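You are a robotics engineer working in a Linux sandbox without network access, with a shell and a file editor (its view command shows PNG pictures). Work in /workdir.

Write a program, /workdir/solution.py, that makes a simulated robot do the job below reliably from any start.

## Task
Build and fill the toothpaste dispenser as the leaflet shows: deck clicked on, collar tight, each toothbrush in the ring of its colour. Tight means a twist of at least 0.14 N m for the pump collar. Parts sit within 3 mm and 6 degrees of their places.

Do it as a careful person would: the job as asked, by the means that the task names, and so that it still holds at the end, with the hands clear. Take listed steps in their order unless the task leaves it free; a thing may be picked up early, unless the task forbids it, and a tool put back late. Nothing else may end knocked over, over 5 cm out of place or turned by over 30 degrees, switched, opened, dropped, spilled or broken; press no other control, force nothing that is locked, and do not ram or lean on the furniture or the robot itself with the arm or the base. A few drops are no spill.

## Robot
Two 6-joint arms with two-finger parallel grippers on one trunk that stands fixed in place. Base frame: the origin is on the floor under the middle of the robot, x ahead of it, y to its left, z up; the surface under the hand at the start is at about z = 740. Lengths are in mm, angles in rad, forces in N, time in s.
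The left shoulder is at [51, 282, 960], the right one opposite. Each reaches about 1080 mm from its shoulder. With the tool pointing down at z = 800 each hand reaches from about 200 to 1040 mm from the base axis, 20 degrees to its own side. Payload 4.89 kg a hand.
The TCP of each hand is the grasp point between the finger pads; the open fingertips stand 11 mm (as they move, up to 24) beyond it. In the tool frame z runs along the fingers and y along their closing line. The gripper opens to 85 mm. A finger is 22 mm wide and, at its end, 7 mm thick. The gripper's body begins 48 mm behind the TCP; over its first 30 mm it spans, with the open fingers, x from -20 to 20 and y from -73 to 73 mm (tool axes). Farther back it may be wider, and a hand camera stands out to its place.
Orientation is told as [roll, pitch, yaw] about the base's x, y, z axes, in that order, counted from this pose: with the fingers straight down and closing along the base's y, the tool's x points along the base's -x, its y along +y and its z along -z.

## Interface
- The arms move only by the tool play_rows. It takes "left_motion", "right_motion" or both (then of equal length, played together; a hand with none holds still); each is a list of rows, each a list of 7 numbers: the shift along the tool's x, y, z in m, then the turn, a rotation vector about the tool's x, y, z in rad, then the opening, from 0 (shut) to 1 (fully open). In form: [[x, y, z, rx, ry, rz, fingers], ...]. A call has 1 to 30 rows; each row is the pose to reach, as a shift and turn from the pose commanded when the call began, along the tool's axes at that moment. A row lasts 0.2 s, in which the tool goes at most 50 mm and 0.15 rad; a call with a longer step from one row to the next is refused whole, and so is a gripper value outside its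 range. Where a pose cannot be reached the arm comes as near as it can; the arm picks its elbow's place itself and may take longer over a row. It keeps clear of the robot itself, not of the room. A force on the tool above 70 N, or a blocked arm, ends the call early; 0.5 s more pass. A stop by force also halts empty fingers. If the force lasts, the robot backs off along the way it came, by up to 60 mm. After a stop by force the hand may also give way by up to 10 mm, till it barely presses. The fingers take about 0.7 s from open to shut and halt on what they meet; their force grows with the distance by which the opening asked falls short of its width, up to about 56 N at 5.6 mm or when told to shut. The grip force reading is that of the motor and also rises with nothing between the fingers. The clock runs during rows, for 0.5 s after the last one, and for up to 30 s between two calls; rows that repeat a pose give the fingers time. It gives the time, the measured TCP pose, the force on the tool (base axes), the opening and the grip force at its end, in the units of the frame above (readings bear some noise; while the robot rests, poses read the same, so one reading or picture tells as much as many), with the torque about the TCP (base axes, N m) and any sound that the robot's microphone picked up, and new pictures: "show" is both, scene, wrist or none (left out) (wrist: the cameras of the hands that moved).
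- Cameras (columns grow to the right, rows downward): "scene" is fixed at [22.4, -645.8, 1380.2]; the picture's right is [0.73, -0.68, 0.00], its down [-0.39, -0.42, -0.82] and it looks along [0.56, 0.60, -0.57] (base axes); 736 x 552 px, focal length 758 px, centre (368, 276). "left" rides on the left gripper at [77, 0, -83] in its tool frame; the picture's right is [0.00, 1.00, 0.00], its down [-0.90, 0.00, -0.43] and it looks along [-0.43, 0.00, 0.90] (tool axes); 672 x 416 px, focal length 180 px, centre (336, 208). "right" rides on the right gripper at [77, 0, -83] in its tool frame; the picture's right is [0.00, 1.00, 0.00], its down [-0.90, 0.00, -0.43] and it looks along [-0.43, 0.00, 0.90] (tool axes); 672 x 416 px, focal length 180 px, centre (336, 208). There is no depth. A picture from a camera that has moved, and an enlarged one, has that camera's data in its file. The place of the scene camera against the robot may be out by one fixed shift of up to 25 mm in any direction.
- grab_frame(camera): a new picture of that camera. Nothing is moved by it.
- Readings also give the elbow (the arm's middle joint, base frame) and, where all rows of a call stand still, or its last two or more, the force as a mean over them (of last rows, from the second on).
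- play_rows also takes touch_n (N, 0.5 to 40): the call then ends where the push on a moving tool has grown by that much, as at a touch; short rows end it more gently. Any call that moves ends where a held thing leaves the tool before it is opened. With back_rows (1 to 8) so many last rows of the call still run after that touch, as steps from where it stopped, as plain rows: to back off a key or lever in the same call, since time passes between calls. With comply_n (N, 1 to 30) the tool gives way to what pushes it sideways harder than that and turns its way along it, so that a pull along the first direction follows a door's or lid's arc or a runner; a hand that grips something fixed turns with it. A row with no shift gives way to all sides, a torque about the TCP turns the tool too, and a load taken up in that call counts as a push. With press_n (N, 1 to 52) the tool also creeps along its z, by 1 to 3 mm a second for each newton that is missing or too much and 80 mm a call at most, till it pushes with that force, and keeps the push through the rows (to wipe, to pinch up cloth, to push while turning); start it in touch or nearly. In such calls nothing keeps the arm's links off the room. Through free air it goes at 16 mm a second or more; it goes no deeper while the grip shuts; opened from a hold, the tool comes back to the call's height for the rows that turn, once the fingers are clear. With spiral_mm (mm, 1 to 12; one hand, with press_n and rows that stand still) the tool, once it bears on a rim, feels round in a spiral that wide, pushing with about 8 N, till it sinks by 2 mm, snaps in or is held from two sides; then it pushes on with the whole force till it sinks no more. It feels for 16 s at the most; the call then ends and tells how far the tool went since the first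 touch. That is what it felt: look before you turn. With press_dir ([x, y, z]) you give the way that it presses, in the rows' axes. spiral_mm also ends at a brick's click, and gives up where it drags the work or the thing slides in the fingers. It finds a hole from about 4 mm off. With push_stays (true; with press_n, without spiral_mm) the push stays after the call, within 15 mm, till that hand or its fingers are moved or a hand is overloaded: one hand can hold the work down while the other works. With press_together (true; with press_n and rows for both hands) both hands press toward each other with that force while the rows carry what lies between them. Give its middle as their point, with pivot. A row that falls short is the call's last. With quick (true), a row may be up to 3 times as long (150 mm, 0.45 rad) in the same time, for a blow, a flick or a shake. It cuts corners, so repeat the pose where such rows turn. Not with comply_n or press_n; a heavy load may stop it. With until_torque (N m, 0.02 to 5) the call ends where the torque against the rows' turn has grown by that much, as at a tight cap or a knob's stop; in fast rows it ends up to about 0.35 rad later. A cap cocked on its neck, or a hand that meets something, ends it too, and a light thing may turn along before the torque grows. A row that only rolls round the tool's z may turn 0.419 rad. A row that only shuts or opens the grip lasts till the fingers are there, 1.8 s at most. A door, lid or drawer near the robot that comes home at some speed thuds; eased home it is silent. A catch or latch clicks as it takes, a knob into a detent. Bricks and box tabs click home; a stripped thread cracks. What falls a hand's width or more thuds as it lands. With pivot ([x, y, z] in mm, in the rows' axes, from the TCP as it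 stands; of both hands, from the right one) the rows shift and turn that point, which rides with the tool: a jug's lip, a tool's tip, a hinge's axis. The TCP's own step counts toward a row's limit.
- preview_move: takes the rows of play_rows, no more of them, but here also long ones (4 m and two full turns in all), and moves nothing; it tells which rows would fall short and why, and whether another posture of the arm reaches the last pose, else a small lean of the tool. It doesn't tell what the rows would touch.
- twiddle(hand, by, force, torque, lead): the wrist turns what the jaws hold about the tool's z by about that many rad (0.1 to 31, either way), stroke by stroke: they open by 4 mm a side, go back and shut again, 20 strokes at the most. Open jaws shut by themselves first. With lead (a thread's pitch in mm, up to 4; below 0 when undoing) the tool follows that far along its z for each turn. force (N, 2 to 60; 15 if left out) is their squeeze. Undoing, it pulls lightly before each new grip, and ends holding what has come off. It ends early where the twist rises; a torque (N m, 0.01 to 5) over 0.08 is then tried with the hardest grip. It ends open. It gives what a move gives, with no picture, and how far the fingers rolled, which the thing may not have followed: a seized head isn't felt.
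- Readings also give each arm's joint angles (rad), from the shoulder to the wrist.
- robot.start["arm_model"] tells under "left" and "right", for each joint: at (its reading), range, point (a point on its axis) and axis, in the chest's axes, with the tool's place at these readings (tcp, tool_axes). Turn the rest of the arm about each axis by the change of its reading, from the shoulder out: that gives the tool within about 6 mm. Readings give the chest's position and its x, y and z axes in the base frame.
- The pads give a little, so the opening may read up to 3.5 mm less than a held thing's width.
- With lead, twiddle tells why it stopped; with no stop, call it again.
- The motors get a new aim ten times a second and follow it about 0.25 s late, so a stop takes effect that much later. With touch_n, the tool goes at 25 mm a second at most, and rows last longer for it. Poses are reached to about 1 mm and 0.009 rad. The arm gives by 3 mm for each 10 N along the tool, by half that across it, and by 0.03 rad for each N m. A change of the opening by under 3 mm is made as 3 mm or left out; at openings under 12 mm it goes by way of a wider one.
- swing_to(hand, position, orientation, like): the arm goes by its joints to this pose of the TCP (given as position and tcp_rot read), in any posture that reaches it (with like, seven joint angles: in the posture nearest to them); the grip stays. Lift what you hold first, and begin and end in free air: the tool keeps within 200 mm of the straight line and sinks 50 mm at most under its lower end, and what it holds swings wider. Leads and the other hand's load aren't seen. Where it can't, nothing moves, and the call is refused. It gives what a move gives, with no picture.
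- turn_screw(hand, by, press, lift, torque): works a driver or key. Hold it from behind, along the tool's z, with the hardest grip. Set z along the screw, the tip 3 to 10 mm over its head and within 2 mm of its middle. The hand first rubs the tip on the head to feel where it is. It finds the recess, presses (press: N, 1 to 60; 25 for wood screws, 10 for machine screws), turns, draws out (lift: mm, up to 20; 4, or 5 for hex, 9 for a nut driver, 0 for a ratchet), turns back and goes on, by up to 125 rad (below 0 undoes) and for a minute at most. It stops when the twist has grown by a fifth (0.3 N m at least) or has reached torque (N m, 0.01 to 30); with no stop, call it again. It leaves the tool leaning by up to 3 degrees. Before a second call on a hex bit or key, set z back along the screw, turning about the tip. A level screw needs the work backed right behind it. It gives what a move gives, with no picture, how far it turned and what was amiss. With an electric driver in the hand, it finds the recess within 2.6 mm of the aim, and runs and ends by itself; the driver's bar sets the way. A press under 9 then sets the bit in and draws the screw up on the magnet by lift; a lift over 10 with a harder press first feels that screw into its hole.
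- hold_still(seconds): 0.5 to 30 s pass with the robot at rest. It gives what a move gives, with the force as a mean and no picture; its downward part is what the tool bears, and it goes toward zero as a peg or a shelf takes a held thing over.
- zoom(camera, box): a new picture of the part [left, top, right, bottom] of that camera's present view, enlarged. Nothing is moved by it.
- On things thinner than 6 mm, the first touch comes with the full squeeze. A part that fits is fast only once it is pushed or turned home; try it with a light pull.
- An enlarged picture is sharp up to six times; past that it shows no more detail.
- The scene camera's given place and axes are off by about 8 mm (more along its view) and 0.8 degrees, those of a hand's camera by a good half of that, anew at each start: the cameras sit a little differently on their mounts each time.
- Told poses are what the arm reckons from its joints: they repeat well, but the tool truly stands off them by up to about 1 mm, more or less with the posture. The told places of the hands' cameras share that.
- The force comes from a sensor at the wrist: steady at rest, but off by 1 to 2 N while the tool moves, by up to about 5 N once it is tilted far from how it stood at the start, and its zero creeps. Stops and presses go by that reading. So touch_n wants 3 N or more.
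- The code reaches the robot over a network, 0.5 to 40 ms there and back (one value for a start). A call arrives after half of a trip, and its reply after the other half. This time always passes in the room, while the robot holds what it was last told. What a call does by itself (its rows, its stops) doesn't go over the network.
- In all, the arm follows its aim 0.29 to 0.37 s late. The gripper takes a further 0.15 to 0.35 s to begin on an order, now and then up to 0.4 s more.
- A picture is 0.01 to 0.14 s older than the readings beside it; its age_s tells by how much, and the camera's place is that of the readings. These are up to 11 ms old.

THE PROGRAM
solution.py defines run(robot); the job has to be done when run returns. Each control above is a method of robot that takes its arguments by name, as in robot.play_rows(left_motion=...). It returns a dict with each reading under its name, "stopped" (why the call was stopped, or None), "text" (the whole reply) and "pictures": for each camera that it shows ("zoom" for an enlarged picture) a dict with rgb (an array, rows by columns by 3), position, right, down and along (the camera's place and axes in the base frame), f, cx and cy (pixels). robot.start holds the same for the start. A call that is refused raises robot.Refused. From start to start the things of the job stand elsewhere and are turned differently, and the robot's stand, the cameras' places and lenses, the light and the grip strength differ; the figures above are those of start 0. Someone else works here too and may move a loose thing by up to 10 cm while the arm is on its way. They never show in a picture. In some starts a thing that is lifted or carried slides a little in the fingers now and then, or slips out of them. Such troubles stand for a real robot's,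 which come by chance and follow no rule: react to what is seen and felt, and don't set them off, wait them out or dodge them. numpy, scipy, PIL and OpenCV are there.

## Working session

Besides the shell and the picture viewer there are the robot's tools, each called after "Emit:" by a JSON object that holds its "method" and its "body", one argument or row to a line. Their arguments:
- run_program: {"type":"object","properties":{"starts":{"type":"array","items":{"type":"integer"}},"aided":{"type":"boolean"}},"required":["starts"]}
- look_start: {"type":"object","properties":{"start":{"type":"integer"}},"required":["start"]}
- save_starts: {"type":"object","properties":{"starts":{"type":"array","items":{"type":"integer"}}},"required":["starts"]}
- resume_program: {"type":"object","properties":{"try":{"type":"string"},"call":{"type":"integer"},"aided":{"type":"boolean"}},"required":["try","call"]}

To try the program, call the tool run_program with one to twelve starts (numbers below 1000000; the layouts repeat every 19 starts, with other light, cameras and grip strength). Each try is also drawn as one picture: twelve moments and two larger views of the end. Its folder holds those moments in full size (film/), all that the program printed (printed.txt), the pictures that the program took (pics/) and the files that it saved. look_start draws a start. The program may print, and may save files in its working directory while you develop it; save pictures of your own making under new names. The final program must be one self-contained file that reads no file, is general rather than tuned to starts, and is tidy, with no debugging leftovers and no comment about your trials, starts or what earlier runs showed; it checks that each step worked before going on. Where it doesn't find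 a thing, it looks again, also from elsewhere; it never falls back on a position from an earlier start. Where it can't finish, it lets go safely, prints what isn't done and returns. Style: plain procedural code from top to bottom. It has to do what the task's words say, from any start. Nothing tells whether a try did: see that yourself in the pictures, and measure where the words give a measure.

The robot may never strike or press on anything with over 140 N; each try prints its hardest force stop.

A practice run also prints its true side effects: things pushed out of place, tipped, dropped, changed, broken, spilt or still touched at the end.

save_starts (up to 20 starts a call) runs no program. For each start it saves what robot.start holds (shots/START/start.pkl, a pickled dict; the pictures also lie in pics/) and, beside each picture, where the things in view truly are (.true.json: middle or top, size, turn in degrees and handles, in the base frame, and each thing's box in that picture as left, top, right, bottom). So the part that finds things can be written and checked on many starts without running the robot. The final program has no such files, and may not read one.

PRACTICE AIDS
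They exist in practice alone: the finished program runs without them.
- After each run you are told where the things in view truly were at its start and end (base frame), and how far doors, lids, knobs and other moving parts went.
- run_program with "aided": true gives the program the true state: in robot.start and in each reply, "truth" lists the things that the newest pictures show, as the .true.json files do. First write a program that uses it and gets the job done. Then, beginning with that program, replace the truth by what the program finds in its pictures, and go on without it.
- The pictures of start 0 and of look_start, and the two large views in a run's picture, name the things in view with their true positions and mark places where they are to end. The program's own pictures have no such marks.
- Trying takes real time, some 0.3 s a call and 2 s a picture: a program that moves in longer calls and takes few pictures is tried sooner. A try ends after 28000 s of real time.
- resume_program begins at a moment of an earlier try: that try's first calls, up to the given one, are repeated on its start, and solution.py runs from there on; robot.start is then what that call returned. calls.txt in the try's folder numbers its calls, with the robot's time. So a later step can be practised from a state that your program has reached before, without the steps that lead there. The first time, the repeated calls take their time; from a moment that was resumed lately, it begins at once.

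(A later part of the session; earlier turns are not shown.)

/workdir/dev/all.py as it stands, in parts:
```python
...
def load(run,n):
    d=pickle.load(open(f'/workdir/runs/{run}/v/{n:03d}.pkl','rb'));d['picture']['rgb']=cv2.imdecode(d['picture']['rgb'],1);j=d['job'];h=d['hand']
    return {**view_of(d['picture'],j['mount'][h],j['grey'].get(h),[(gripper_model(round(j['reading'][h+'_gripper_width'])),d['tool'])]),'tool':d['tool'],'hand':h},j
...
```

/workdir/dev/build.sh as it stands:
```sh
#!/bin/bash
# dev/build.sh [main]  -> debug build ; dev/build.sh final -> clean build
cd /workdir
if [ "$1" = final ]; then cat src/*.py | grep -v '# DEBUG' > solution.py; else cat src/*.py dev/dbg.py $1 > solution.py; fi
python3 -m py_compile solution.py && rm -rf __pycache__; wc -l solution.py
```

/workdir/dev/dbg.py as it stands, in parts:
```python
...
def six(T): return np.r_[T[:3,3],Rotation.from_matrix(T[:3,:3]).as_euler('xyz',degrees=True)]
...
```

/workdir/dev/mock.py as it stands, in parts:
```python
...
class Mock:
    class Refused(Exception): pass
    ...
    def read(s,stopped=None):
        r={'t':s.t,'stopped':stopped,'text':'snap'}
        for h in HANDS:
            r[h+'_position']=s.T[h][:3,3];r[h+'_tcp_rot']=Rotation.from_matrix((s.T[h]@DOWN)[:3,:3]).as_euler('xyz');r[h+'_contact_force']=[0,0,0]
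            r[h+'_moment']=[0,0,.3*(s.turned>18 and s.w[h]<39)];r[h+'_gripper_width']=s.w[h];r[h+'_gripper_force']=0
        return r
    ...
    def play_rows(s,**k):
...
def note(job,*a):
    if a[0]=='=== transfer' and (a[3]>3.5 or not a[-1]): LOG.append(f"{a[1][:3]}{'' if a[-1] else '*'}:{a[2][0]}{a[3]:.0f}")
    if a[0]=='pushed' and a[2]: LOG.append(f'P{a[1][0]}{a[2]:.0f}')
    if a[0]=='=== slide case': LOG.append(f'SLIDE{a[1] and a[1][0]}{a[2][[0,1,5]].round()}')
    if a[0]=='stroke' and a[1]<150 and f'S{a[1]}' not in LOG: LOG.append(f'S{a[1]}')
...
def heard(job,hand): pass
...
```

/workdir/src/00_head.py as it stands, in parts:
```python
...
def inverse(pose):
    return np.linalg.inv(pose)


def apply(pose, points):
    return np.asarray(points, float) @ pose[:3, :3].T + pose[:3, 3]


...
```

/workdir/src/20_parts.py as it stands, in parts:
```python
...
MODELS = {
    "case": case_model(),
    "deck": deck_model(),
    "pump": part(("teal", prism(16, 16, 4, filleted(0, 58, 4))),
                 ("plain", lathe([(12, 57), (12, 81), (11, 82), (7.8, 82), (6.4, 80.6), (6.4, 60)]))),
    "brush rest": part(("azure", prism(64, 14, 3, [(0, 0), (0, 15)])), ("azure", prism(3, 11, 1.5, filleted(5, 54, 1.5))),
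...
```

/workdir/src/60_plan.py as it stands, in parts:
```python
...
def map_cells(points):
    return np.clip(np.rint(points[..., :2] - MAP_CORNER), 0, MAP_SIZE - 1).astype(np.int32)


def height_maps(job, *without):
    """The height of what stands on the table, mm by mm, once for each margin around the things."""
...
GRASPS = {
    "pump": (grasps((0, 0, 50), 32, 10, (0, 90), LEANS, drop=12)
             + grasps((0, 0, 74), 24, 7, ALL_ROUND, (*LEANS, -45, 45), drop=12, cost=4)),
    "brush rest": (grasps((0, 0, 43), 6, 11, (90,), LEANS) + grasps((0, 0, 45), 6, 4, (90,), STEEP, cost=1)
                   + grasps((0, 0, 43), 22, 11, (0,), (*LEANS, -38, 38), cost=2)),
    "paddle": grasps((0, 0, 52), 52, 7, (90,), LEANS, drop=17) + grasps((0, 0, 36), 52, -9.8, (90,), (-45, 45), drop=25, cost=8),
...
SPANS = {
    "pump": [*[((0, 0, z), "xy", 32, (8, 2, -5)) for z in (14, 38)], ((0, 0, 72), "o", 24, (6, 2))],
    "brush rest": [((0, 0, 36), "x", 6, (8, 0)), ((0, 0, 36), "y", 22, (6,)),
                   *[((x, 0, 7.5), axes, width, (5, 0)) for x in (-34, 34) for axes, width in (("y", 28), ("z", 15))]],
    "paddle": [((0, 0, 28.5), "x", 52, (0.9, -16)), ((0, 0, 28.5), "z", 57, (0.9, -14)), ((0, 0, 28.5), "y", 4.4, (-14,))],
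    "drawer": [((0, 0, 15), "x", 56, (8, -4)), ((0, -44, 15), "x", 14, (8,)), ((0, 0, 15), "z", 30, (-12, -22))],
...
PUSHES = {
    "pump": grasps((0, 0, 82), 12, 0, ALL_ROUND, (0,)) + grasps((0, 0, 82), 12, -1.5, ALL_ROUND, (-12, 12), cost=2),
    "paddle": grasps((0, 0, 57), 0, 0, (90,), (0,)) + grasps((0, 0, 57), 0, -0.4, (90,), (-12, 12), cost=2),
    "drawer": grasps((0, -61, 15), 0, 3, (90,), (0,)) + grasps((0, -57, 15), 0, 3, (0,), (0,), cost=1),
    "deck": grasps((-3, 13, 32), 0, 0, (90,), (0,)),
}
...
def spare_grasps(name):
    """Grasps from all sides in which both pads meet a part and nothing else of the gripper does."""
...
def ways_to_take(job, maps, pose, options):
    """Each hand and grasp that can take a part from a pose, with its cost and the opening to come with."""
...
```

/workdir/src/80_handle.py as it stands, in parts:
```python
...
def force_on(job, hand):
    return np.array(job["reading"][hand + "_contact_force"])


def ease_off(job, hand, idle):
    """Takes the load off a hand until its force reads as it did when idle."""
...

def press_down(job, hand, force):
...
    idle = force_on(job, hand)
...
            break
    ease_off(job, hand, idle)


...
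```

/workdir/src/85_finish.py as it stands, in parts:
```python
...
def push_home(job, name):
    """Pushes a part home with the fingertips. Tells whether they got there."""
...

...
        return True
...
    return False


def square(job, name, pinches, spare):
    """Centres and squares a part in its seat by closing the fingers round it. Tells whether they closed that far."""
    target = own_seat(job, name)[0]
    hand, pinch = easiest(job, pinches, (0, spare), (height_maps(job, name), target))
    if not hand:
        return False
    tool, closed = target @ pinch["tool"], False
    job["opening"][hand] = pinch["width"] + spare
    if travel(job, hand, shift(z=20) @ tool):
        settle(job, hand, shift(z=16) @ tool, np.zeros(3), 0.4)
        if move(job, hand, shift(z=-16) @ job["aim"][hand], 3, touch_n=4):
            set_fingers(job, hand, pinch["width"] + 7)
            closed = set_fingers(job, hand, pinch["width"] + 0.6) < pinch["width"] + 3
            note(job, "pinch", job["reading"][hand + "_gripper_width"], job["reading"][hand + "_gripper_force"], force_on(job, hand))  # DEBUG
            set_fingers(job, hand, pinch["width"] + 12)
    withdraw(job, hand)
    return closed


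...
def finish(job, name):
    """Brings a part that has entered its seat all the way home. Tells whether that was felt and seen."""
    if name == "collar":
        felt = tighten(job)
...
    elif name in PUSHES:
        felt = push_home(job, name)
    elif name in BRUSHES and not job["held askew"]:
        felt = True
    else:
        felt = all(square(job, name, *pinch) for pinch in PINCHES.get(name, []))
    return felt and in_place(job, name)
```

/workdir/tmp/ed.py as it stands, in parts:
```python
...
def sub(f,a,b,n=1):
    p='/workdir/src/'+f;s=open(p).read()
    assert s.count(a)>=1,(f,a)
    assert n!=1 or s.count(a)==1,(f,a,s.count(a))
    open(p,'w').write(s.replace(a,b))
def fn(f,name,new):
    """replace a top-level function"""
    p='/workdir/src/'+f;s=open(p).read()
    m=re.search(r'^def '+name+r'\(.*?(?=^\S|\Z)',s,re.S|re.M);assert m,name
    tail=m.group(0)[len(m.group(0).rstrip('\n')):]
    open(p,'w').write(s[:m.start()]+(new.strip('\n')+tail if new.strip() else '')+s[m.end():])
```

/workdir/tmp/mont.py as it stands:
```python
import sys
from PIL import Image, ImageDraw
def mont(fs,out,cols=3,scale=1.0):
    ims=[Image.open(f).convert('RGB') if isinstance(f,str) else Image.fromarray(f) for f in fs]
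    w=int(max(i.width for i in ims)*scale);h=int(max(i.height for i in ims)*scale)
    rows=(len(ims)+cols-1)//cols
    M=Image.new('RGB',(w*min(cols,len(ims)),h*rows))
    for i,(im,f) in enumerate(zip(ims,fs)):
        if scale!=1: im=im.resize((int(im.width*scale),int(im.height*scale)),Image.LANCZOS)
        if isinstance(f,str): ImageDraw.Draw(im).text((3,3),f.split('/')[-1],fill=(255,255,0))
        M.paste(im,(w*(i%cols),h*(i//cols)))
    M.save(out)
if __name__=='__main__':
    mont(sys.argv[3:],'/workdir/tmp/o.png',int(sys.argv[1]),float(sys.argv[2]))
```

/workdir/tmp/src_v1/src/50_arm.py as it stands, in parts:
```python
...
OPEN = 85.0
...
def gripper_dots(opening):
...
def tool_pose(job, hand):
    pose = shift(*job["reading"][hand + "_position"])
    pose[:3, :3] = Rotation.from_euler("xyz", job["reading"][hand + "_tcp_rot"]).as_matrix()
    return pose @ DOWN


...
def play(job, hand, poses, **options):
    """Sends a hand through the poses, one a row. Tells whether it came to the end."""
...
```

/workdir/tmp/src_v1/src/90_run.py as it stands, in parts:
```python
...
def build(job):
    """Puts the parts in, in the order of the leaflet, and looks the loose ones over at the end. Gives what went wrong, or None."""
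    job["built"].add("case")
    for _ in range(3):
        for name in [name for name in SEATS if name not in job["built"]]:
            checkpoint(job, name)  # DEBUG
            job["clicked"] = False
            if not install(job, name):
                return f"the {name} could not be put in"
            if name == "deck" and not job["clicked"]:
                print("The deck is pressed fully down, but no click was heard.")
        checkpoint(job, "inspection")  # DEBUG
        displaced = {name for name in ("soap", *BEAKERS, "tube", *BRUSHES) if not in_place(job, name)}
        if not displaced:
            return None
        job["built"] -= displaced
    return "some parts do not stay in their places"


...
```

```bash
cd /workdir/tmp; export OMP_NUM_THREADS=1; cat > e.py <<'E'
from ed import *
fn('80_handle.py','press_down','''def press_down(job, hand, force):
    """Pushes down ever harder up to a force, until the tool sinks no more, then eases off."""
    idle = force_on(job, hand)
    for share in (0.4, 0.7, 1, 1, 1):
        aim, before = job["aim"][hand], tool_pose(job, hand)
        play(job, hand, [aim] * 9, press_n=share * force, comply_n=3, press_dir=(-aim[2, :3]).tolist())
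        note(job, "pressed", force_on(job, hand), (tool_pose(job, hand) - before)[:3, 3])  # DEBUG
        if job["reading"]["stopped"] or share == 1 and (before - tool_pose(job, hand))[2, 3] < 0.7:
            break
    ease_off(job, hand, idle)
''')
sub('85_finish.py','''def square(job, name, pinches, spare):''','''def click_deck(job):
    """Pushes the deck home. Tells whether it has clicked; if not, the pump is pushed home again, as it can prop the deck up."""
    if push_home(job, "deck") and job["clicked"]:
        return True
    push_home(job, "pump")
    return False


def square(job, name, pinches, spare):''')
sub('85_finish.py','''    elif name in PUSHES:''','''    elif name == "deck":
        felt = click_deck(job)
    elif name in PUSHES:''')
sub('90_run.py','''            if name == "deck" and not job["clicked"]:
                print("The deck is pressed fully down, but no click was heard.")
''','')
E
python e.py; cd ..; cat > tmp/t1.py <<'E'
exec(open('/workdir/dev/all.py').read())
name='paddle'
jobs=[load('031_start123',58)[1],pickle.load(open('/workdir/runs/029_start11/cp/drawer.pkl','rb'))]
SPANS[name]=[*[((0,0,z),'x',52,(0.9,)) for z in (6,17,28.5,40,51)],*[((x,0,28.5),'z',57,(0.9,)) for x in (-20,-10,0,10,20)]]
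for job in jobs:
    P=job['poses'];rel=inverse(P['case'])@P[name];print(apply(rel,MODELS[name]['middle']),rel[:3,0],rel[:3,2])
    maps=height_maps(job,name)
    print('takes',[(t['hand'],t['opening'],six(t['grasp']['tool']).round().tolist()) for t in ways_to_take(job,maps,P[name],GRASPS[name]+spare_grasps(name))][:4])
    res=[]
    for g in GRASPS[name]+spare_grasps(name):
        T=P[name]@g['tool']
        if T[2,2]>-0.5: continue
        d=np.concatenate([gripper_dots(round(w)) for w in (g['width'],g['width']+7)]);w=apply(T,d);c=map_cells(w);h=w[:,2]-maps[c[:,1],c[:,0],0]
        res.append(((h<1).sum(),round(h.min(),1),six(g['tool']).round().tolist(),d[h.argmin()].round(),apply(inverse(P['case']),w[h.argmin()]).round()))
    for r in sorted(res,key=lambda r:r[0])[:8:2]: print('  ',*r)
E
python tmp/t1.py
```

```text
[ 9.28 -8.28 14.21] [ 0.32 -0.95  0.07] [0.91 0.33 0.26]
takes []
   42 -5.1 [-0.0, -20.0, 51.0, -90.0, 90.0, 0.0] [11. 33. 21.] [ 9. 27. 14.]
   49 -4.2 [-0.0, -19.0, 56.0, -180.0, 75.0, -90.0] [-16.  58. -22.] [26. 62. 58.]
   61 -12.2 [-0.0, -22.0, 58.0, 180.0, 45.0, -90.0] [-16.  55. -22.] [36. 61. 50.]
   66 -9.5 [-0.0, -17.0, 61.0, 180.0, 60.0, -90.0] [-16.  55. -22.] [37. 62. 52.]
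[ -2.58 -10.35   2.2 ] [ 1.   -0.07 -0.  ] [0.07 1.   0.  ]
takes []
   202 -24.7 [-0.0, -20.0, 40.0, -90.0, 90.0, 0.0] [ 20.  66. -39.] [-69. -14.  61.]
   217 -17.5 [-0.0, -19.0, 34.0, -180.0, 75.0, -90.0] [-11. -33.  21.] [31. -2. -2.]
   242 -20.1 [-0.0, -17.0, 27.0, 180.0, 60.0, -90.0] [-11. -33.  21.] [ 30. -15.  -4.]
   250 -40.2 [-0.0, -20.0, 28.0, -90.0, 90.0, 0.0] [  9.  62. -24.] [-65. -15.  46.]
```

```bash
cd /workdir; python - <<'E'
s=open('dev/m.py').read()
head,rest=s.split('\n\n',1)
head="""DROPS={None:['paddle','brush rest','collar','yellow brush'],**dict.fromkeys((13,14,17,81),['soap holder','tube','red brush','green brush'])};FORCE=[]"""
rest+='''
_finish,_toward,_press=finish,move_toward_seat,press_down
def finish(job,name):
    if name=='blue brush': job['held askew']=True
    return _finish(job,name)
def move_toward_seat(job,name):
    if job['reading']['t']>3600: raise job['robot'].Refused('test time is up')
    return _toward(job,name)
def press_down(job,hand,force):
    if _START==14 and 'brush rest' not in job['built']:
        idle=force_on(job,hand);z=tool_pose(job,hand)[2,3]
        for _ in range(60):
            if z-tool_pose(job,hand)[2,3]>12.6: break
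            job['reading']=job['robot'].play_rows(**{hand+'_motion':[[0,0,.0005,0,0,0,job['opening'][hand]/OPEN]]*2})
        return ease_off(job,hand,idle)
    return _press(job,hand,force)
'''
open('dev/m3.py','w').write(head+'\n\n'+rest)
E
dev/build.sh dev/m3.py
```

```text
2186 solution.py
```

Emit:
{"method": "run_program", "body": {
  "starts": [6,10,13,14,17,72,81],
  "aided": true
}}

```text
start 6: the program ran to its end; ended at 2050 s after 1090 calls; force stops 0; side effects: none; picture: runs/032_start6/film.png
truly, at the start (base frame, mm): dispenser case middle [742.0, -39.0, 771.0], turned -106.0 degrees; brush rest middle [857.0, 193.0, 767.0], turned 150.0 degrees; paste pump middle [687.0, 132.0, 781.0], turned 6.0 degrees; push paddle middle [637.0, 381.0, 772.0], turned -101.0 degrees; floss drawer middle [578.0, 148.0, 755.0], turned 4.0 degrees; mint toothpaste middle [546.0, 442.0, 753.0], turned 148.0 degrees; red toothbrush middle [802.0, -403.0, 837.0], turned -95.0 degrees; yellow toothbrush middle [809.0, -313.0, 837.0], turned -95.0 degrees; green toothbrush middle [798.0, -448.0, 837.0], turned -95.0 degrees; blue toothbrush middle [805.0, -358.0, 837.0], turned -95.0 degrees; small beaker middle [712.0, -250.0, 779.0], turned -169.0 degrees; small beaker middle [701.0, -402.0, 779.0], turned -158.0 degrees; soap holder middle [604.0, -314.0, 748.0], turned 52.0 degrees; amber soap middle [502.0, -309.0, 752.0], turned -106.0 degrees; top deck middle [547.0, -94.0, 756.0], turned -90.0 degrees; pump collar middle [742.0, 264.0, 748.0], turned -147.0 degrees
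truly, at the end (base frame, mm): dispenser case middle [742.0, -39.0, 771.0], turned -107.0 degrees; brush rest middle [793.0, -8.0, 771.0], turned 74.0 degrees; paste pump middle [742.0, 40.0, 785.0], turned -18.0 degrees; push paddle middle [709.0, 50.0, 772.0], turned 73.0 degrees; floss drawer middle [686.0, -85.0, 759.0], turned -106.0 degrees; mint toothpaste middle [742.0, 40.0, 881.0], turned 74.0 degrees; red toothbrush middle [805.0, 43.0, 840.0], turned -107.0 degrees; yellow toothbrush middle [796.0, 10.0, 840.0], turned -107.0 degrees; green toothbrush middle [786.0, -23.0, 840.0], turned -106.0 degrees; blue toothbrush middle [776.0, -55.0, 840.0], turned -106.0 degrees; small beaker middle [747.0, -128.0, 847.0], turned -163.0 degrees; small beaker middle [688.0, -111.0, 847.0], turned -155.0 degrees; soap holder middle [714.0, -34.0, 816.0], turned 73.0 degrees; amber soap middle [715.0, -34.0, 824.0], turned -106.0 degrees; top deck middle [742.0, -39.0, 812.0], turned -106.0 degrees; pump collar middle [742.0, 40.0, 817.0], turned -64.0 degrees
The dispenser is built and filled.

start 10: the program ran to its end; ended at 3652 s after 2504 calls; force stops 0; side effects: none; picture: runs/032_start10/film.png
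truly, at the start (base frame, mm): dispenser case middle [653.0, -93.0, 771.0], turned -97.0 degrees; brush rest middle [634.0, 125.0, 767.0], turned 121.0 degrees; paste pump middle [476.0, 244.0, 781.0], turned -44.0 degrees; push paddle middle [542.0, 269.0, 772.0], turned -87.0 degrees; floss drawer middle [501.0, 125.0, 755.0], turned -149.0 degrees; mint toothpaste middle [538.0, 383.0, 753.0], turned 105.0 degrees; red toothbrush middle [649.0, -353.0, 837.0], turned -86.0 degrees; yellow toothbrush middle [643.0, -263.0, 837.0], turned -86.0 degrees; green toothbrush middle [651.0, -397.0, 837.0], turned -86.0 degrees; blue toothbrush middle [646.0, -308.0, 837.0], turned -86.0 degrees; small beaker middle [502.0, -293.0, 779.0], turned -27.0 degrees; small beaker middle [470.0, -471.0, 779.0], turned -149.0 degrees; soap holder middle [408.0, -309.0, 748.0], turned -123.0 degrees; amber soap middle [785.0, -432.0, 752.0], turned -55.0 degrees; top deck middle [458.0, -81.0, 756.0], turned -77.0 degrees; pump collar middle [415.0, 166.0, 748.0], turned 107.0 degrees
truly, at the end (base frame, mm): dispenser case middle [654.0, -93.0, 771.0], turned -97.0 degrees; brush rest middle [700.0, -53.0, 771.0], turned 83.0 degrees; paste pump middle [642.0, -15.0, 785.0], turned -98.0 degrees; push paddle middle [608.0, -11.0, 772.0], turned -97.0 degrees; floss drawer middle [607.0, -147.0, 759.0], turned -97.0 degrees; mint toothpaste middle [642.0, -15.0, 881.0], turned 83.0 degrees; red toothbrush middle [704.0, -3.0, 840.0], turned -97.0 degrees; yellow toothbrush middle [594.0, -135.0, 812.0], turned -100.0 degrees; green toothbrush middle [651.0, -397.0, 837.0], turned -86.0 degrees; blue toothbrush middle [646.0, -308.0, 837.0], turned -86.0 degrees; small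 beaker middle [613.0, -173.0, 847.0], turned -10.0 degrees; small beaker middle [673.0, -180.0, 847.0], turned -113.0 degrees; soap holder middle [626.0, -91.0, 816.0], turned -97.0 degrees; amber soap middle [628.0, -90.0, 824.0], turned -97.0 degrees; top deck middle [654.0, -93.0, 812.0], turned -97.0 degrees; pump collar middle [642.0, -15.0, 817.0], turned -102.0 degrees
Stopped: the robot refused a call (test time is up). Not done: yellow brush, green brush, blue brush.

start 13: the program ran to its end; ended at 3666 s after 1661 calls; force stops 0; side effects: none; picture: runs/032_start13/film.png
truly, at the start (base frame, mm): dispenser case middle [762.0, -46.0, 771.0], turned 87.0 degrees; brush rest middle [564.0, 145.0, 767.0], turned 13.0 degrees; paste pump middle [787.0, 300.0, 781.0], turned 38.0 degrees; push paddle middle [597.0, 407.0, 772.0], turned -101.0 degrees; floss drawer middle [729.0, 209.0, 755.0], turned -73.0 degrees; mint toothpaste middle [574.0, 223.0, 753.0], turned -157.0 degrees; red toothbrush middle [806.0, -321.0, 837.0], turned -91.0 degrees; yellow toothbrush middle [809.0, -231.0, 837.0], turned -92.0 degrees; green toothbrush middle [805.0, -366.0, 837.0], turned -92.0 degrees; blue toothbrush middle [807.0, -276.0, 837.0], turned -91.0 degrees; small beaker middle [616.0, -225.0, 779.0], turned -74.0 degrees; small beaker middle [733.0, -315.0, 779.0], turned -75.0 degrees; soap holder middle [897.0, -365.0, 748.0], turned -117.0 degrees; amber soap middle [840.0, -476.0, 752.0], turned 97.0 degrees; top deck middle [591.0, -30.0, 756.0], turned -96.0 degrees; pump collar middle [802.0, 130.0, 748.0], turned -91.0 degrees
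truly, at the end (base frame, mm): dispenser case middle [761.0, -47.0, 771.0], turned 86.0 degrees; brush rest middle [719.0, -89.0, 771.0], turned 87.0 degrees; paste pump middle [779.0, -124.0, 785.0], turned -93.0 degrees; push paddle middle [813.0, -126.0, 772.0], turned 87.0 degrees; floss drawer middle [729.0, 209.0, 755.0], turned -73.0 degrees; mint toothpaste middle [863.0, -62.0, 753.0], turned 5.0 degrees; red toothbrush middle [718.0, -140.0, 840.0], turned 87.0 degrees; yellow toothbrush middle [721.0, -107.0, 840.0], turned 87.0 degrees; green toothbrush middle [982.0, -364.0, 746.0], turned -129.0 degrees; blue toothbrush middle [806.0, -272.0, 837.0], turned -96.0 degrees; small beaker middle [798.0, 35.0, 847.0], turned -76.0 degrees; small beaker middle [736.0, 38.0, 847.0], turned -50.0 degrees; soap holder middle [853.0, -156.0, 748.0], turned 72.0 degrees; amber soap middle [840.0, -476.0, 752.0], turned 97.0 degrees; top deck middle [761.0, -47.0, 812.0], turned 86.0 degrees; pump collar middle [779.0, -124.0, 817.0], turned -180.0 degrees
gave up paddle
gave up drawer
gave up soap holder
gave up soap
gave up tube
Stopped: the robot refused a call (test time is up). Not done: paddle, drawer, soap holder, soap, tube, green brush, blue brush.

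start 14: the program ran to its end; ended at 2176 s after 1165 calls; force stops 0; side effects: none; picture: runs/032_start14/film.png
truly, at the start (base frame, mm): dispenser case middle [665.0, -69.0, 771.0], turned 93.0 degrees; brush rest middle [712.0, 227.0, 767.0], turned -95.0 degrees; paste pump middle [805.0, 117.0, 781.0], turned 36.0 degrees; push paddle middle [528.0, 203.0, 772.0], turned -87.0 degrees; floss drawer middle [496.0, 41.0, 755.0], turned -6.0 degrees; mint toothpaste middle [648.0, 132.0, 753.0], turned -65.0 degrees; red toothbrush middle [749.0, -334.0, 837.0], turned -71.0 degrees; yellow toothbrush middle [719.0, -249.0, 837.0], turned -71.0 degrees; green toothbrush middle [764.0, -377.0, 837.0], turned -71.0 degrees; blue toothbrush middle [734.0, -292.0, 837.0], turned -71.0 degrees; small beaker middle [528.0, -325.0, 779.0], turned -73.0 degrees; small beaker middle [492.0, -495.0, 779.0], turned -81.0 degrees; soap holder middle [605.0, -427.0, 748.0], turned -140.0 degrees; amber soap middle [645.0, -577.0, 752.0], turned 132.0 degrees; top deck middle [503.0, -144.0, 756.0], turned -94.0 degrees; pump collar middle [455.0, 195.0, 748.0], turned 117.0 degrees
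truly, at the end (base frame, mm): dispenser case middle [654.0, -70.0, 771.0], turned 93.0 degrees; brush rest middle [616.0, -117.0, 771.0], turned -86.0 degrees; paste pump middle [680.0, -145.0, 785.0], turned 2.0 degrees; push paddle middle [714.0, -143.0, 772.0], turned 93.0 degrees; floss drawer middle [690.0, -8.0, 759.0], turned 93.0 degrees; mint toothpaste middle [680.0, -145.0, 881.0], turned -87.0 degrees; red toothbrush middle [622.0, -168.0, 840.0], turned 94.0 degrees; yellow toothbrush middle [619.0, -134.0, 840.0], turned 94.0 degrees; green toothbrush middle [617.0, -100.0, 840.0], turned 94.0 degrees; blue toothbrush middle [616.0, -67.0, 840.0], turned 93.0 degrees; small beaker middle [680.0, 16.0, 847.0], turned -59.0 degrees; small beaker middle [617.0, 12.0, 847.0], turned -26.0 degrees; soap holder middle [681.0, -66.0, 816.0], turned -87.0 degrees; amber soap middle [678.0, -64.0, 824.0], turned 93.0 degrees; top deck middle [654.0, -70.0, 812.0], turned 93.0 degrees; pump collar middle [680.0, -145.0, 817.0], turned 113.0 degrees
The dispenser is built and filled.

start 17: the program ran to its end; ended at 1797 s after 941 calls; force stops 0; side effects: none; picture: runs/032_start17/film.png
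truly, at the start (base frame, mm): dispenser case middle [667.0, 64.0, 771.0], turned -87.0 degrees; brush rest middle [744.0, 317.0, 767.0], turned 97.0 degrees; paste pump middle [623.0, 355.0, 781.0], turned 109.0 degrees; push paddle middle [569.0, 472.0, 772.0], turned -90.0 degrees; floss drawer middle [627.0, 269.0, 755.0], turned -36.0 degrees; mint toothpaste middle [499.0, 216.0, 753.0], turned 62.0 degrees; red toothbrush middle [743.0, -265.0, 837.0], turned -90.0 degrees; yellow toothbrush middle [743.0, -175.0, 837.0], turned -90.0 degrees; green toothbrush middle [743.0, -310.0, 837.0], turned -90.0 degrees; blue toothbrush middle [743.0, -220.0, 837.0], turned -90.0 degrees; small beaker middle [814.0, 63.0, 779.0], turned -149.0 degrees; small beaker middle [639.0, -290.0, 779.0], turned 72.0 degrees; soap holder middle [489.0, -181.0, 748.0], turned 161.0 degrees; amber soap middle [845.0, -212.0, 752.0], turned -20.0 degrees; top deck middle [510.0, 40.0, 756.0], turned -90.0 degrees; pump collar middle [499.0, 432.0, 748.0], turned -81.0 degrees
truly, at the end (base frame, mm): dispenser case middle [665.0, 63.0, 771.0], turned -86.0 degrees; brush rest middle [702.0, 111.0, 771.0], turned 93.0 degrees; paste pump middle [638.0, 138.0, 785.0], turned 2.0 degrees; push paddle middle [604.0, 136.0, 772.0], turned -86.0 degrees; floss drawer middle [629.0, 1.0, 759.0], turned -87.0 degrees; mint toothpaste middle [638.0, 137.0, 882.0], turned -86.0 degrees; red toothbrush middle [696.0, 162.0, 840.0], turned -87.0 degrees; yellow toothbrush middle [698.0, 128.0, 840.0], turned -86.0 degrees; green toothbrush middle [706.0, 94.0, 840.0], turned 94.0 degrees; blue toothbrush middle [703.0, 60.0, 840.0], turned -87.0 degrees; small beaker middle [702.0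, -19.0, 847.0], turned -158.0 degrees; small beaker middle [640.0, -22.0, 847.0], turned 102.0 degrees; soap holder middle [637.0, 60.0, 816.0], turned 94.0 degrees; amber soap middle [637.0, 60.0, 824.0], turned -85.0 degrees; top deck middle [665.0, 63.0, 812.0], turned -86.0 degrees; pump collar middle [638.0, 138.0, 817.0], turned -106.0 degrees
The dispenser is built and filled.

start 72: the program ran to its end; ended at 2844 s after 1266 calls; force stops 0; side effects: none; picture: runs/032_start72/film.png
truly, at the start (base frame, mm): dispenser case middle [746.0, -51.0, 771.0], turned -99.0 degrees; brush rest middle [890.0, 259.0, 767.0], turned 112.0 degrees; paste pump middle [527.0, 210.0, 781.0], turned 150.0 degrees; push paddle middle [588.0, 336.0, 772.0], turned -100.0 degrees; floss drawer middle [658.0, 138.0, 755.0], turned -98.0 degrees; mint toothpaste middle [761.0, 254.0, 753.0], turned 140.0 degrees; red toothbrush middle [712.0, -330.0, 837.0], turned -115.0 degrees; yellow toothbrush middle [751.0, -249.0, 837.0], turned -115.0 degrees; green toothbrush middle [693.0, -371.0, 837.0], turned -115.0 degrees; blue toothbrush middle [732.0, -290.0, 837.0], turned -115.0 degrees; small beaker middle [874.0, -392.0, 779.0], turned 75.0 degrees; small beaker middle [602.0, -475.0, 779.0], turned 100.0 degrees; soap holder middle [601.0, -330.0, 748.0], turned -39.0 degrees; amber soap middle [783.0, -459.0, 752.0], turned 171.0 degrees; top deck middle [565.0, -66.0, 756.0], turned -98.0 degrees; pump collar middle [757.0, 362.0, 748.0], turned 177.0 degrees
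truly, at the end (base frame, mm): dispenser case middle [746.0, -51.0, 771.0], turned -99.0 degrees; brush rest middle [792.0, -13.0, 771.0], turned 81.0 degrees; paste pump middle [736.0, 27.0, 785.0], turned 80.0 degrees; push paddle middle [627.0, 87.0, 766.0], turned 144.0 degrees; floss drawer middle [747.0, 105.0, 755.0], turned -92.0 degrees; mint toothpaste middle [736.0, 27.0, 881.0], turned 81.0 degrees; red toothbrush middle [798.0, 37.0, 840.0], turned -99.0 degrees; yellow toothbrush middle [793.0, 4.0, 840.0], turned -99.0 degrees; green toothbrush middle [788.0, -29.0, 840.0], turned -99.0 degrees; blue toothbrush middle [782.0, -64.0, 840.0], turned -99.0 degrees; small beaker middle [764.0, -139.0, 847.0], turned 82.0 degrees; small beaker middle [702.0, -130.0, 847.0], turned 129.0 degrees; soap holder middle [718.0, -49.0, 816.0], turned -99.0 degrees; amber soap middle [718.0, -49.0, 824.0], turned -99.0 degrees; top deck middle [746.0, -51.0, 812.0], turned -99.0 degrees; pump collar middle [761.0, 108.0, 762.0], turned -157.0 degrees
gave up paddle
gave up drawer
gave up collar
Stopped: the blue brush could not be put in. Not done: paddle, drawer, collar.

start 81: the program ran to its end; ended at 2028 s after 1070 calls; force stops 0; side effects: none; picture: runs/032_start81/film.png
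truly, at the start (base frame, mm): dispenser case middle [593.0, 14.0, 771.0], turned -86.0 degrees; brush rest middle [750.0, 310.0, 767.0], turned -81.0 degrees; paste pump middle [620.0, 283.0, 781.0], turned 77.0 degrees; push paddle middle [452.0, 372.0, 772.0], turned -94.0 degrees; floss drawer middle [469.0, 259.0, 755.0], turned -141.0 degrees; mint toothpaste middle [707.0, 111.0, 753.0], turned -179.0 degrees; red toothbrush middle [691.0, -351.0, 837.0], turned -61.0 degrees; yellow toothbrush middle [647.0, -273.0, 837.0], turned -61.0 degrees; green toothbrush middle [713.0, -391.0, 837.0], turned -61.0 degrees; blue toothbrush middle [669.0, -312.0, 837.0], turned -61.0 degrees; small beaker middle [546.0, -195.0, 779.0], turned 30.0 degrees; small beaker middle [414.0, -111.0, 779.0], turned 104.0 degrees; soap holder middle [493.0, -296.0, 748.0], turned -1.0 degrees; amber soap middle [430.0, -362.0, 752.0], turned 7.0 degrees; top deck middle [430.0, 65.0, 756.0], turned -88.0 degrees; pump collar middle [639.0, 429.0, 748.0], turned -162.0 degrees
truly, at the end (base frame, mm): dispenser case middle [643.0, 31.0, 771.0], turned -69.0 degrees; brush rest middle [665.0, 87.0, 771.0], turned -69.0 degrees; paste pump middle [596.0, 94.0, 785.0], turned 20.0 degrees; push paddle middle [564.0, 82.0, 772.0], turned -69.0 degrees; floss drawer middle [627.0, -39.0, 759.0], turned -70.0 degrees; mint toothpaste middle [711.0, 112.0, 753.0], turned -174.0 degrees; red toothbrush middle [645.0, 135.0, 840.0], turned -69.0 degrees; yellow toothbrush middle [657.0, 102.0, 840.0], turned -70.0 degrees; green toothbrush middle [674.0, 72.0, 840.0], turned 111.0 degrees; blue toothbrush middle [681.0, 38.0, 840.0], turned -70.0 degrees; small beaker middle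 [701.0, -36.0, 847.0], turned 35.0 degrees; small beaker middle [644.0, -59.0, 847.0], turned 98.0 degrees; soap holder middle [618.0, 20.0, 816.0], turned 110.0 degrees; amber soap middle [618.0, 19.0, 824.0], turned 110.0 degrees; top deck middle [643.0, 31.0, 812.0], turned -69.0 degrees; pump collar middle [596.0, 94.0, 817.0], turned 167.0 degrees
gave up tube
Stopped: the blue brush could not be put in. Not done: tube.
```

```bash
cd /workdir && ls && ls src dev tmp | head -100 && wc -l src/*.py && cat tmp/lg.sh tmp/sum.sh tmp/ev.sh tmp/lt.sh tmp/v.sh && ls runs | tail -20
```

```text
dev
pics
runs
shots
solution.py
src
start0
tmp
dev:
__pycache__
all.py
build.sh
cal0.py
cal006.pkl
cal006b.pkl
cal007.pkl
cal007b.pkl
cal009.pkl
dbg.py
drops.py
exp1.py
gt009.pkl
lib0.py
lib1.py
m.py
m3.py
main1.py
main2.py
main3.py
mock.py
mock2.py
none.py
pm.py
rect.py
resume.py
resume_run.py

src:
00_head.py
10_shapes.py
20_parts.py
30_edges.py
40_camera.py
45_detect.py
50_arm.py
60_plan.py
65_search.py
70_look.py
80_handle.py
85_finish.py
90_run.py

tmp:
a.py
a.txt
all_searches.txt
b
b.txt
b1.py
b2.py
c1.py
cal7.py
col.py
d1.py
d2.py
d3.py
d4.py
d5.py
e.py
e1.py
ed.py
ev.sh
f1.py
f2.py
f3.py
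final_v1.py
final_v2.py
leaf.png
lg.sh
lt.sh
m0.png
m1.png
m1.txt
m2.png
m2.txt
m3.png
mem.py
mont.py
o.png
o1.png
o2.png
o_a.png
p1.py
q.py
q2.py
r1.py
r2.py
r3.py
res.sh
s1.py
sh.py
src_022
src_025
src_026
src_027
src_v1
sum.sh
sv.py
    81 src/00_head.py
    75 src/10_shapes.py
   102 src/20_parts.py
   158 src/30_edges.py
    84 src/40_camera.py
   169 src/45_detect.py
   147 src/50_arm.py
   370 src/60_plan.py
   136 src/65_search.py
   220 src/70_look.py
   267 src/80_handle.py
   183 src/85_finish.py
    92 src/90_run.py
  2084 total
#!/bin/bash
# tmp/lg.sh RUN FROM [N]
sed -n "/checkpoint $2/,\$p" /workdir/runs/$1/log.txt | sed 's/np.float64//g; s/  */ /g; s/stopped in row/row/; s/ (left hand)//; s/ (right hand)//; s/ c[0-9]*\]/]/; s/\([0-9]\.[0-9][0-9]\)[0-9]*/\1/g' | cut -c1-300 | head -${3:-60}
#!/bin/bash
# tmp/sum.sh PREFIX
for d in /workdir/runs/$1*; do echo "== $(basename $d): $(tail -1 $d/log.txt | cut -c1-13) stock: $(awk '/checkpoint pump/{exit} /identify/{n++; for(i=4;i<=7;i++) if($i~/^0\.[0-9]*$/){ if($i<0.2) s=s" "$4":"$i; break}} END{print n, s}' $d/log.txt)"
awk '/checkpoint pump/{f=1} f' $d/log.txt | grep "identify\|search\|no twist\|thud\|left the tool\|crack\|limit" | sed 's/  */ /g; s/ c[0-9]*\]/]/; s/\([0-9][0-9]\)\.[0-9]*/\1/g' | cut -c1-100 | head -${2:-8}
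awk '/placed/{n=NF; if($(n-1)>2.6||$n>4) print}' $d/log.txt | cut -c1-80
python - <<P
import re,collections
L=open('$d/log.txt').read().split('\n')
c=collections.Counter(re.search(r'insert (.*?) \[',l).group(1) for l in L if ' insert ' in l);t=collections.Counter(re.search(r'transfer (.*?) (left|right)',l).group(1) for l in L if '=== transfer' in l)
print('  ins',{k:v for k,v in c.items() if v>(3 if k=='drawer' else 1)+2*t[k]},'snap' if any('snap' in l for l in L) else 'NO SNAP',[l.split()[-3:] for l in L if 'final twist' in l])
P
done
#!/bin/bash
# tmp/ev.sh RUN FROMTIME N
grep -E '!!!|search#|identify|=== ' /workdir/runs/$1/log.txt | awk -v t=$2 '{x=$1; gsub(/[^0-9]/,"",x)} x+0>=t' | sed 's/np.float64//g; s/  */ /g; s/ c[0-9]*\]/]/; s/\[ /[/g; s/\([0-9][0-9]\)\.[0-9]*/\1/g; s/=== transfer \(.*\) \(left\|right\) \([0-9.]*\) .*\] /T \1 \2 \3 /' | cut -c1-110 | head -${3:-50}
#!/bin/bash
# tmp/lt.sh RUN T0 T1
awk -v a=$2 -v b=$3 '{x=$1; gsub(/[^0-9]/,"",x)} x+0>=a && x+0<=b' /workdir/runs/$1/log.txt | sed 's/np.float64//g; s/  */ /g; s/ c[0-9]*\]/]/; s/\[ /[/g; s/stopped in row/row/; s/ (left hand)//; s/ (right hand)//; s/\([0-9]\.[0-9][0-9]\)[0-9]*/\1/g' | cut -c1-${4:-200}
#!/bin/bash
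# tmp/v.sh RUN COLS SCALE n...
d=$1;c=$2;s=$3;shift 3;python3 /workdir/tmp/mont.py $c $s $(for n in "$@"; do printf "/workdir/runs/$d/v/%03d.jpg " $n; done)
030_start111
031_start104
031_start105
031_start112
031_start113
031_start114
031_start115
031_start116
031_start117
031_start118
031_start123
031_start127
031_start128
032_start10
032_start13
032_start14
032_start17
032_start6
032_start72
032_start81
```

```bash
cd /workdir && cat src/00_head.py src/20_parts.py
```

```text
"""Builds and fills the toothpaste dispenser with two arms and their wrist cameras.

Lengths are in mm. A pose is a 4 x 4 matrix in the base frame. A part's own frame has its
origin in the middle of its foot, z up and y toward the back, as it sits in the dispenser.
"""
import functools
import itertools

import cv2
import numpy as np
from scipy.optimize import least_squares
from scipy.spatial.transform import Rotation

TABLE = 740.0
HANDS = ("left", "right")
SIDE = {"left": 1, "right": -1}
OTHER = {"left": "right", "right": "left"}
UP = np.array([0.0, 0.0, 1.0])


# ---------------------------------------------------------------- poses

def shift(x=0.0, y=0.0, z=0.0):
    pose = np.eye(4)
    pose[:3, 3] = x, y, z
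    return pose


def turn(axis, degrees):
    i, j = {"x": (1, 2), "y": (2, 0), "z": (0, 1)}[axis]
    c, s = np.cos(np.radians(degrees)), np.sin(np.radians(degrees))
    pose = np.eye(4)
    pose[i, i], pose[i, j], pose[j, i], pose[j, j] = c, -s, s, c
    return pose


def inverse(pose):
    return np.linalg.inv(pose)


def apply(pose, points):
    return np.asarray(points, float) @ pose[:3, :3].T + pose[:3, 3]


def nudged(pose, step, pivot):
    """The pose shifted by step[:3] and turned by the rotation vector step[3:] about pivot."""
    motion = np.eye(4)
    motion[:3, :3] = Rotation.from_rotvec(step[3:6]).as_matrix()
    motion[:3, 3] = pivot + step[:3] - motion[:3, :3] @ pivot
    return motion @ pose


def rotation_vector(pose):
    return Rotation.from_matrix(pose[:3, :3]).as_rotvec()


def heading(pose):
    return np.degrees(np.arctan2(pose[1, 0], pose[0, 0]))


def ground_plan(pose):
    """The place and heading of a pose, without its height and tilt."""
    return shift(*pose[:2, 3]) @ turn("z", heading(pose))


def tilted_like(pose, attitudes):
    """Whether a pose has about the same side up as one of the attitudes."""
    return any(pose[2, :3] @ attitude[2, :3] > 0.99 for attitude in attitudes)


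def angle_between(a, b):
    return np.degrees(np.arctan2(np.linalg.norm(np.cross(a, b)), np.dot(a, b)))


def unit(vectors):
    return vectors / np.maximum(np.linalg.norm(vectors, axis=-1, keepdims=True), 1e-12)


DOWN = turn("y", 180)


# ---------------------------------------------------------------- the things on the table

BRUSHES = ("red brush", "yellow brush", "green brush", "blue brush")
BEAKERS = ("first beaker", "second beaker")
ROUND = ("collar", *BEAKERS)
RING_X = {name: -96.0 + 34 * k for k, name in enumerate(BRUSHES)}
RING_Y = 40.0
DECK_TOP = 12.0


def rim(z0, z1, thickness):
    return [(0, z0), (0, z1), (thickness, z1), (thickness, z0)]


def case_model():
    walls = [box(-118, 118, -63, 63, 0, 4), box(-118, 118, 59, 63, 0, 62),
             box(-118, -114, -62.9, 62.9, 0, 61.9), box(114, 118, -62.9, 62.9, 0, 61.9),
             box(-118, -97.2, -63, -59, 0, 62), box(-97.2, -54.8, -63, -59, 0, 12),
             box(-54.8, 31.2, -63, -59, 0, 62), box(31.2, 88.8, -63, -59, 35, 62), box(88.8, 118, -63, -59, 0, 62)]
    sockets = [prism(19.5, 19.5, 2, rim(1, 22, 3), -76, -22), prism(67.5, 17.5, 2, rim(1, 12, 3), -45, 40)]
    runners = [box(28.4, 31.2, -60, 4.2, 1, 16), box(88.8, 91.6, -60, 4.2, 1, 16), box(31.2, 88.8, 1.4, 4.2, 1, 16)]
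    slot = [box(-105.7, -102.7, -60, -51, 1, 54), box(-49.3, -46.3, -60, -51, 1, 54),
            box(-105.7, -97, -53.1, -50.1, 1, 54), box(-55, -46.3, -53.1, -50.1, 1, 54)]
    return part(*[("plain", solid) for solid in walls + sockets + runners + slot])


def deck_model():
    rings = [(name.split()[0], lathe([(11.5, 12), (11.5, 12.4), (6.2, 12.4), (6.2, 12)], x, RING_Y, 24))
             for name, x in RING_X.items()]
    plate = [prism(118, 63, 4, [(0, 6), (0, 12)]), box(-113, 113, -58, 58, 0, 6),
             prism(45, 3, 1.5, filleted(8, 32, 1.5), -3, 13), prism(34.5, 28.5, 2, rim(11, 18, 2.8), 2, -28),
             *[lathe([(25.7, 11), (25.7, 19), (23.2, 19), (23.2, 11)], 84, y) for y in (-31, 31)]]
    return part(*[("plain", solid) for solid in plate], *rings, ("any", lathe([(12.5, 11), (12.5, 12.01)], -76, -22)))


def brush_model(colour):
    handle = [(5.5, 0), (5.5, 75), (6.3, 88), (6.5, 99), (5.7, 116), (3.1, 135)]
    return part((colour, lathe(handle, corners=20)), ("plain", lathe([(3, 130), (3, 158)], corners=20)),
                ("plain", prism(6, 2.5, 2.4, filleted(156, 186, 2.4))), ("any", box(-4.8, 4.8, -11.5, 0, 159, 183)))


def tube_model(squash=1.0):
    """The toothpaste tube, narrowed by a factor in and after a grip."""
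    def body(*heights):
        return [(16 + 9 * share, 16 - 15 * share ** 2, z) for z in heights for share in [(z - 29.6) / 117.4]]

    solids = [("plain", lathe([(5, 0), (6, 1), (6, 23), *body(29.6, 53)])), ("label", lathe(body(53, 77, 100, 124))),
              ("plain", lathe(body(124, 147))), ("plain", box(-25, 25, -1, 1, 147, 155))]
    return part(*[(colour, solid * (squash, 1, 1)) for colour, solid in solids])


MODELS = {
    "case": case_model(),
    "deck": deck_model(),
    "pump": part(("teal", prism(16, 16, 4, filleted(0, 58, 4))),
                 ("plain", lathe([(12, 57), (12, 81), (11, 82), (7.8, 82), (6.4, 80.6), (6.4, 60)]))),
    "brush rest": part(("azure", prism(64, 14, 3, [(0, 0), (0, 15)])), ("azure", prism(3, 11, 1.5, filleted(5, 54, 1.5))),
                       *[("any", lathe([(6.5, 14), (6.5, 15.01)], x, 0, 24)) for x in (-51, -17, 17, 51)]),
    "paddle": part(("plain", prism(26, 2.2, 0.8, [(0.8, 0), (0, 0.8), (0, 56.2), (0.8, 57)]))),
    "drawer": part(("plain", prism(28, 32, 3.5, [(0, 0), (0, 30), (2.8, 30), (2.8, 3)])),
                   ("plain", prism(7, 10.3, 3, filleted(5, 25, 3), 0, -39.7))),
    "collar": part(("plain", lathe([(12.4, 0), (19, 0), (19, 17), (12.6, 17), (12.4, 0)])[1:-1])),
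    "soap holder": part(("plain", prism(31, 25, 5.5, [(0, 0), (0, 16), (2.9, 16), (2.9, 4)]))),
    "soap": part(("yellow", prism(26, 19, 8, filleted(0, 24, 8)))),
    "tube": tube_model(),
    "paddle block": part(("wood", prism(40, 70, 4, [(0, 0), (0, 30)]))),
    "brush block": part(("wood", prism(90, 25, 4, [(0, 0), (0, 40)]))),
    "leaflet": part(("paper", capped([box(-210, 210, 0.546 * z - 95, 0.546 * z - 93, z, z)[1] for z in range(0, 261, 10)])),
                    ("any", box(-210, 210, -92, 95, 0, 2))),
    **{name: part(("pale", lathe([(21.7, 0), (27, 78), (25, 78), (19.8, 3)]))) for name in BEAKERS},
    **{name: brush_model(name.split()[0]) for name in BRUSHES},
}
DENTED_TUBES = [tube_model(squash) for squash in (1, 0.96, 0.92)]
BRISTLE_TIPS = list(itertools.product((-3, 0, 3), (-8, -10), (162, 171, 180)))

# turns after which a part looks all but the same
LOOKALIKES = {"paddle": turn("z", 180), "collar": shift(z=17) @ DOWN}

# the blocks in which some parts stand at first, and their possible poses there
HOMES = {"paddle": ("paddle block", [turn("z", yaw) @ shift(0, -45, 4) for yaw in (0, 180)]),
         **{name: ("brush block", [turn("z", yaw) @ shift(45 * k - 67.5, 0, 4) for k in range(4) for yaw in (0, 180)])
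            for name in BRUSHES}}


def lying(name, rotation, height=0.0):
    """A part turned over and resting at a height above the table."""
    return shift(z=TABLE + height - apply(rotation, MODELS[name]["faces"])[..., 2].min()) @ rotation


# how things lie on the table at first, and how else they may lie after a fall
ATTITUDES = {**{name: [] if name in HOMES else [shift(z=TABLE)] for name in MODELS},
             "tube": [shift(z=TABLE + 13.3) @ turn("x", 97.2) @ shift(z=-77.5)]}
TOPPLINGS = {**dict.fromkeys(("pump", "brush rest", "soap"), [turn("x", 90)]),
             "paddle": [turn("x", 90), turn("x", -90)],
             "drawer": [turn("x", -90), turn("y", 90), turn("y", -90), DOWN],
             **dict.fromkeys(("collar", "soap holder"), [turn("x", 90), DOWN]),
             **dict.fromkeys(BEAKERS, [turn("x", 86.1), DOWN]),
             **dict.fromkeys(BRUSHES, [turn("x", 87.9), *[turn("x", 89.5) @ turn("z", roll) for roll in (-76, 76, 180)]])}
FALLEN = {name: [lying(name, rotation) for rotation in TOPPLINGS.get(name, [])] for name in MODELS}
SEARCH_ORDER = ("case", "leaflet", "paddle block", "brush block", "paddle", *BRUSHES, *BEAKERS,
                "tube", "pump", "brush rest", "soap", "drawer", "soap holder", "collar")
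```

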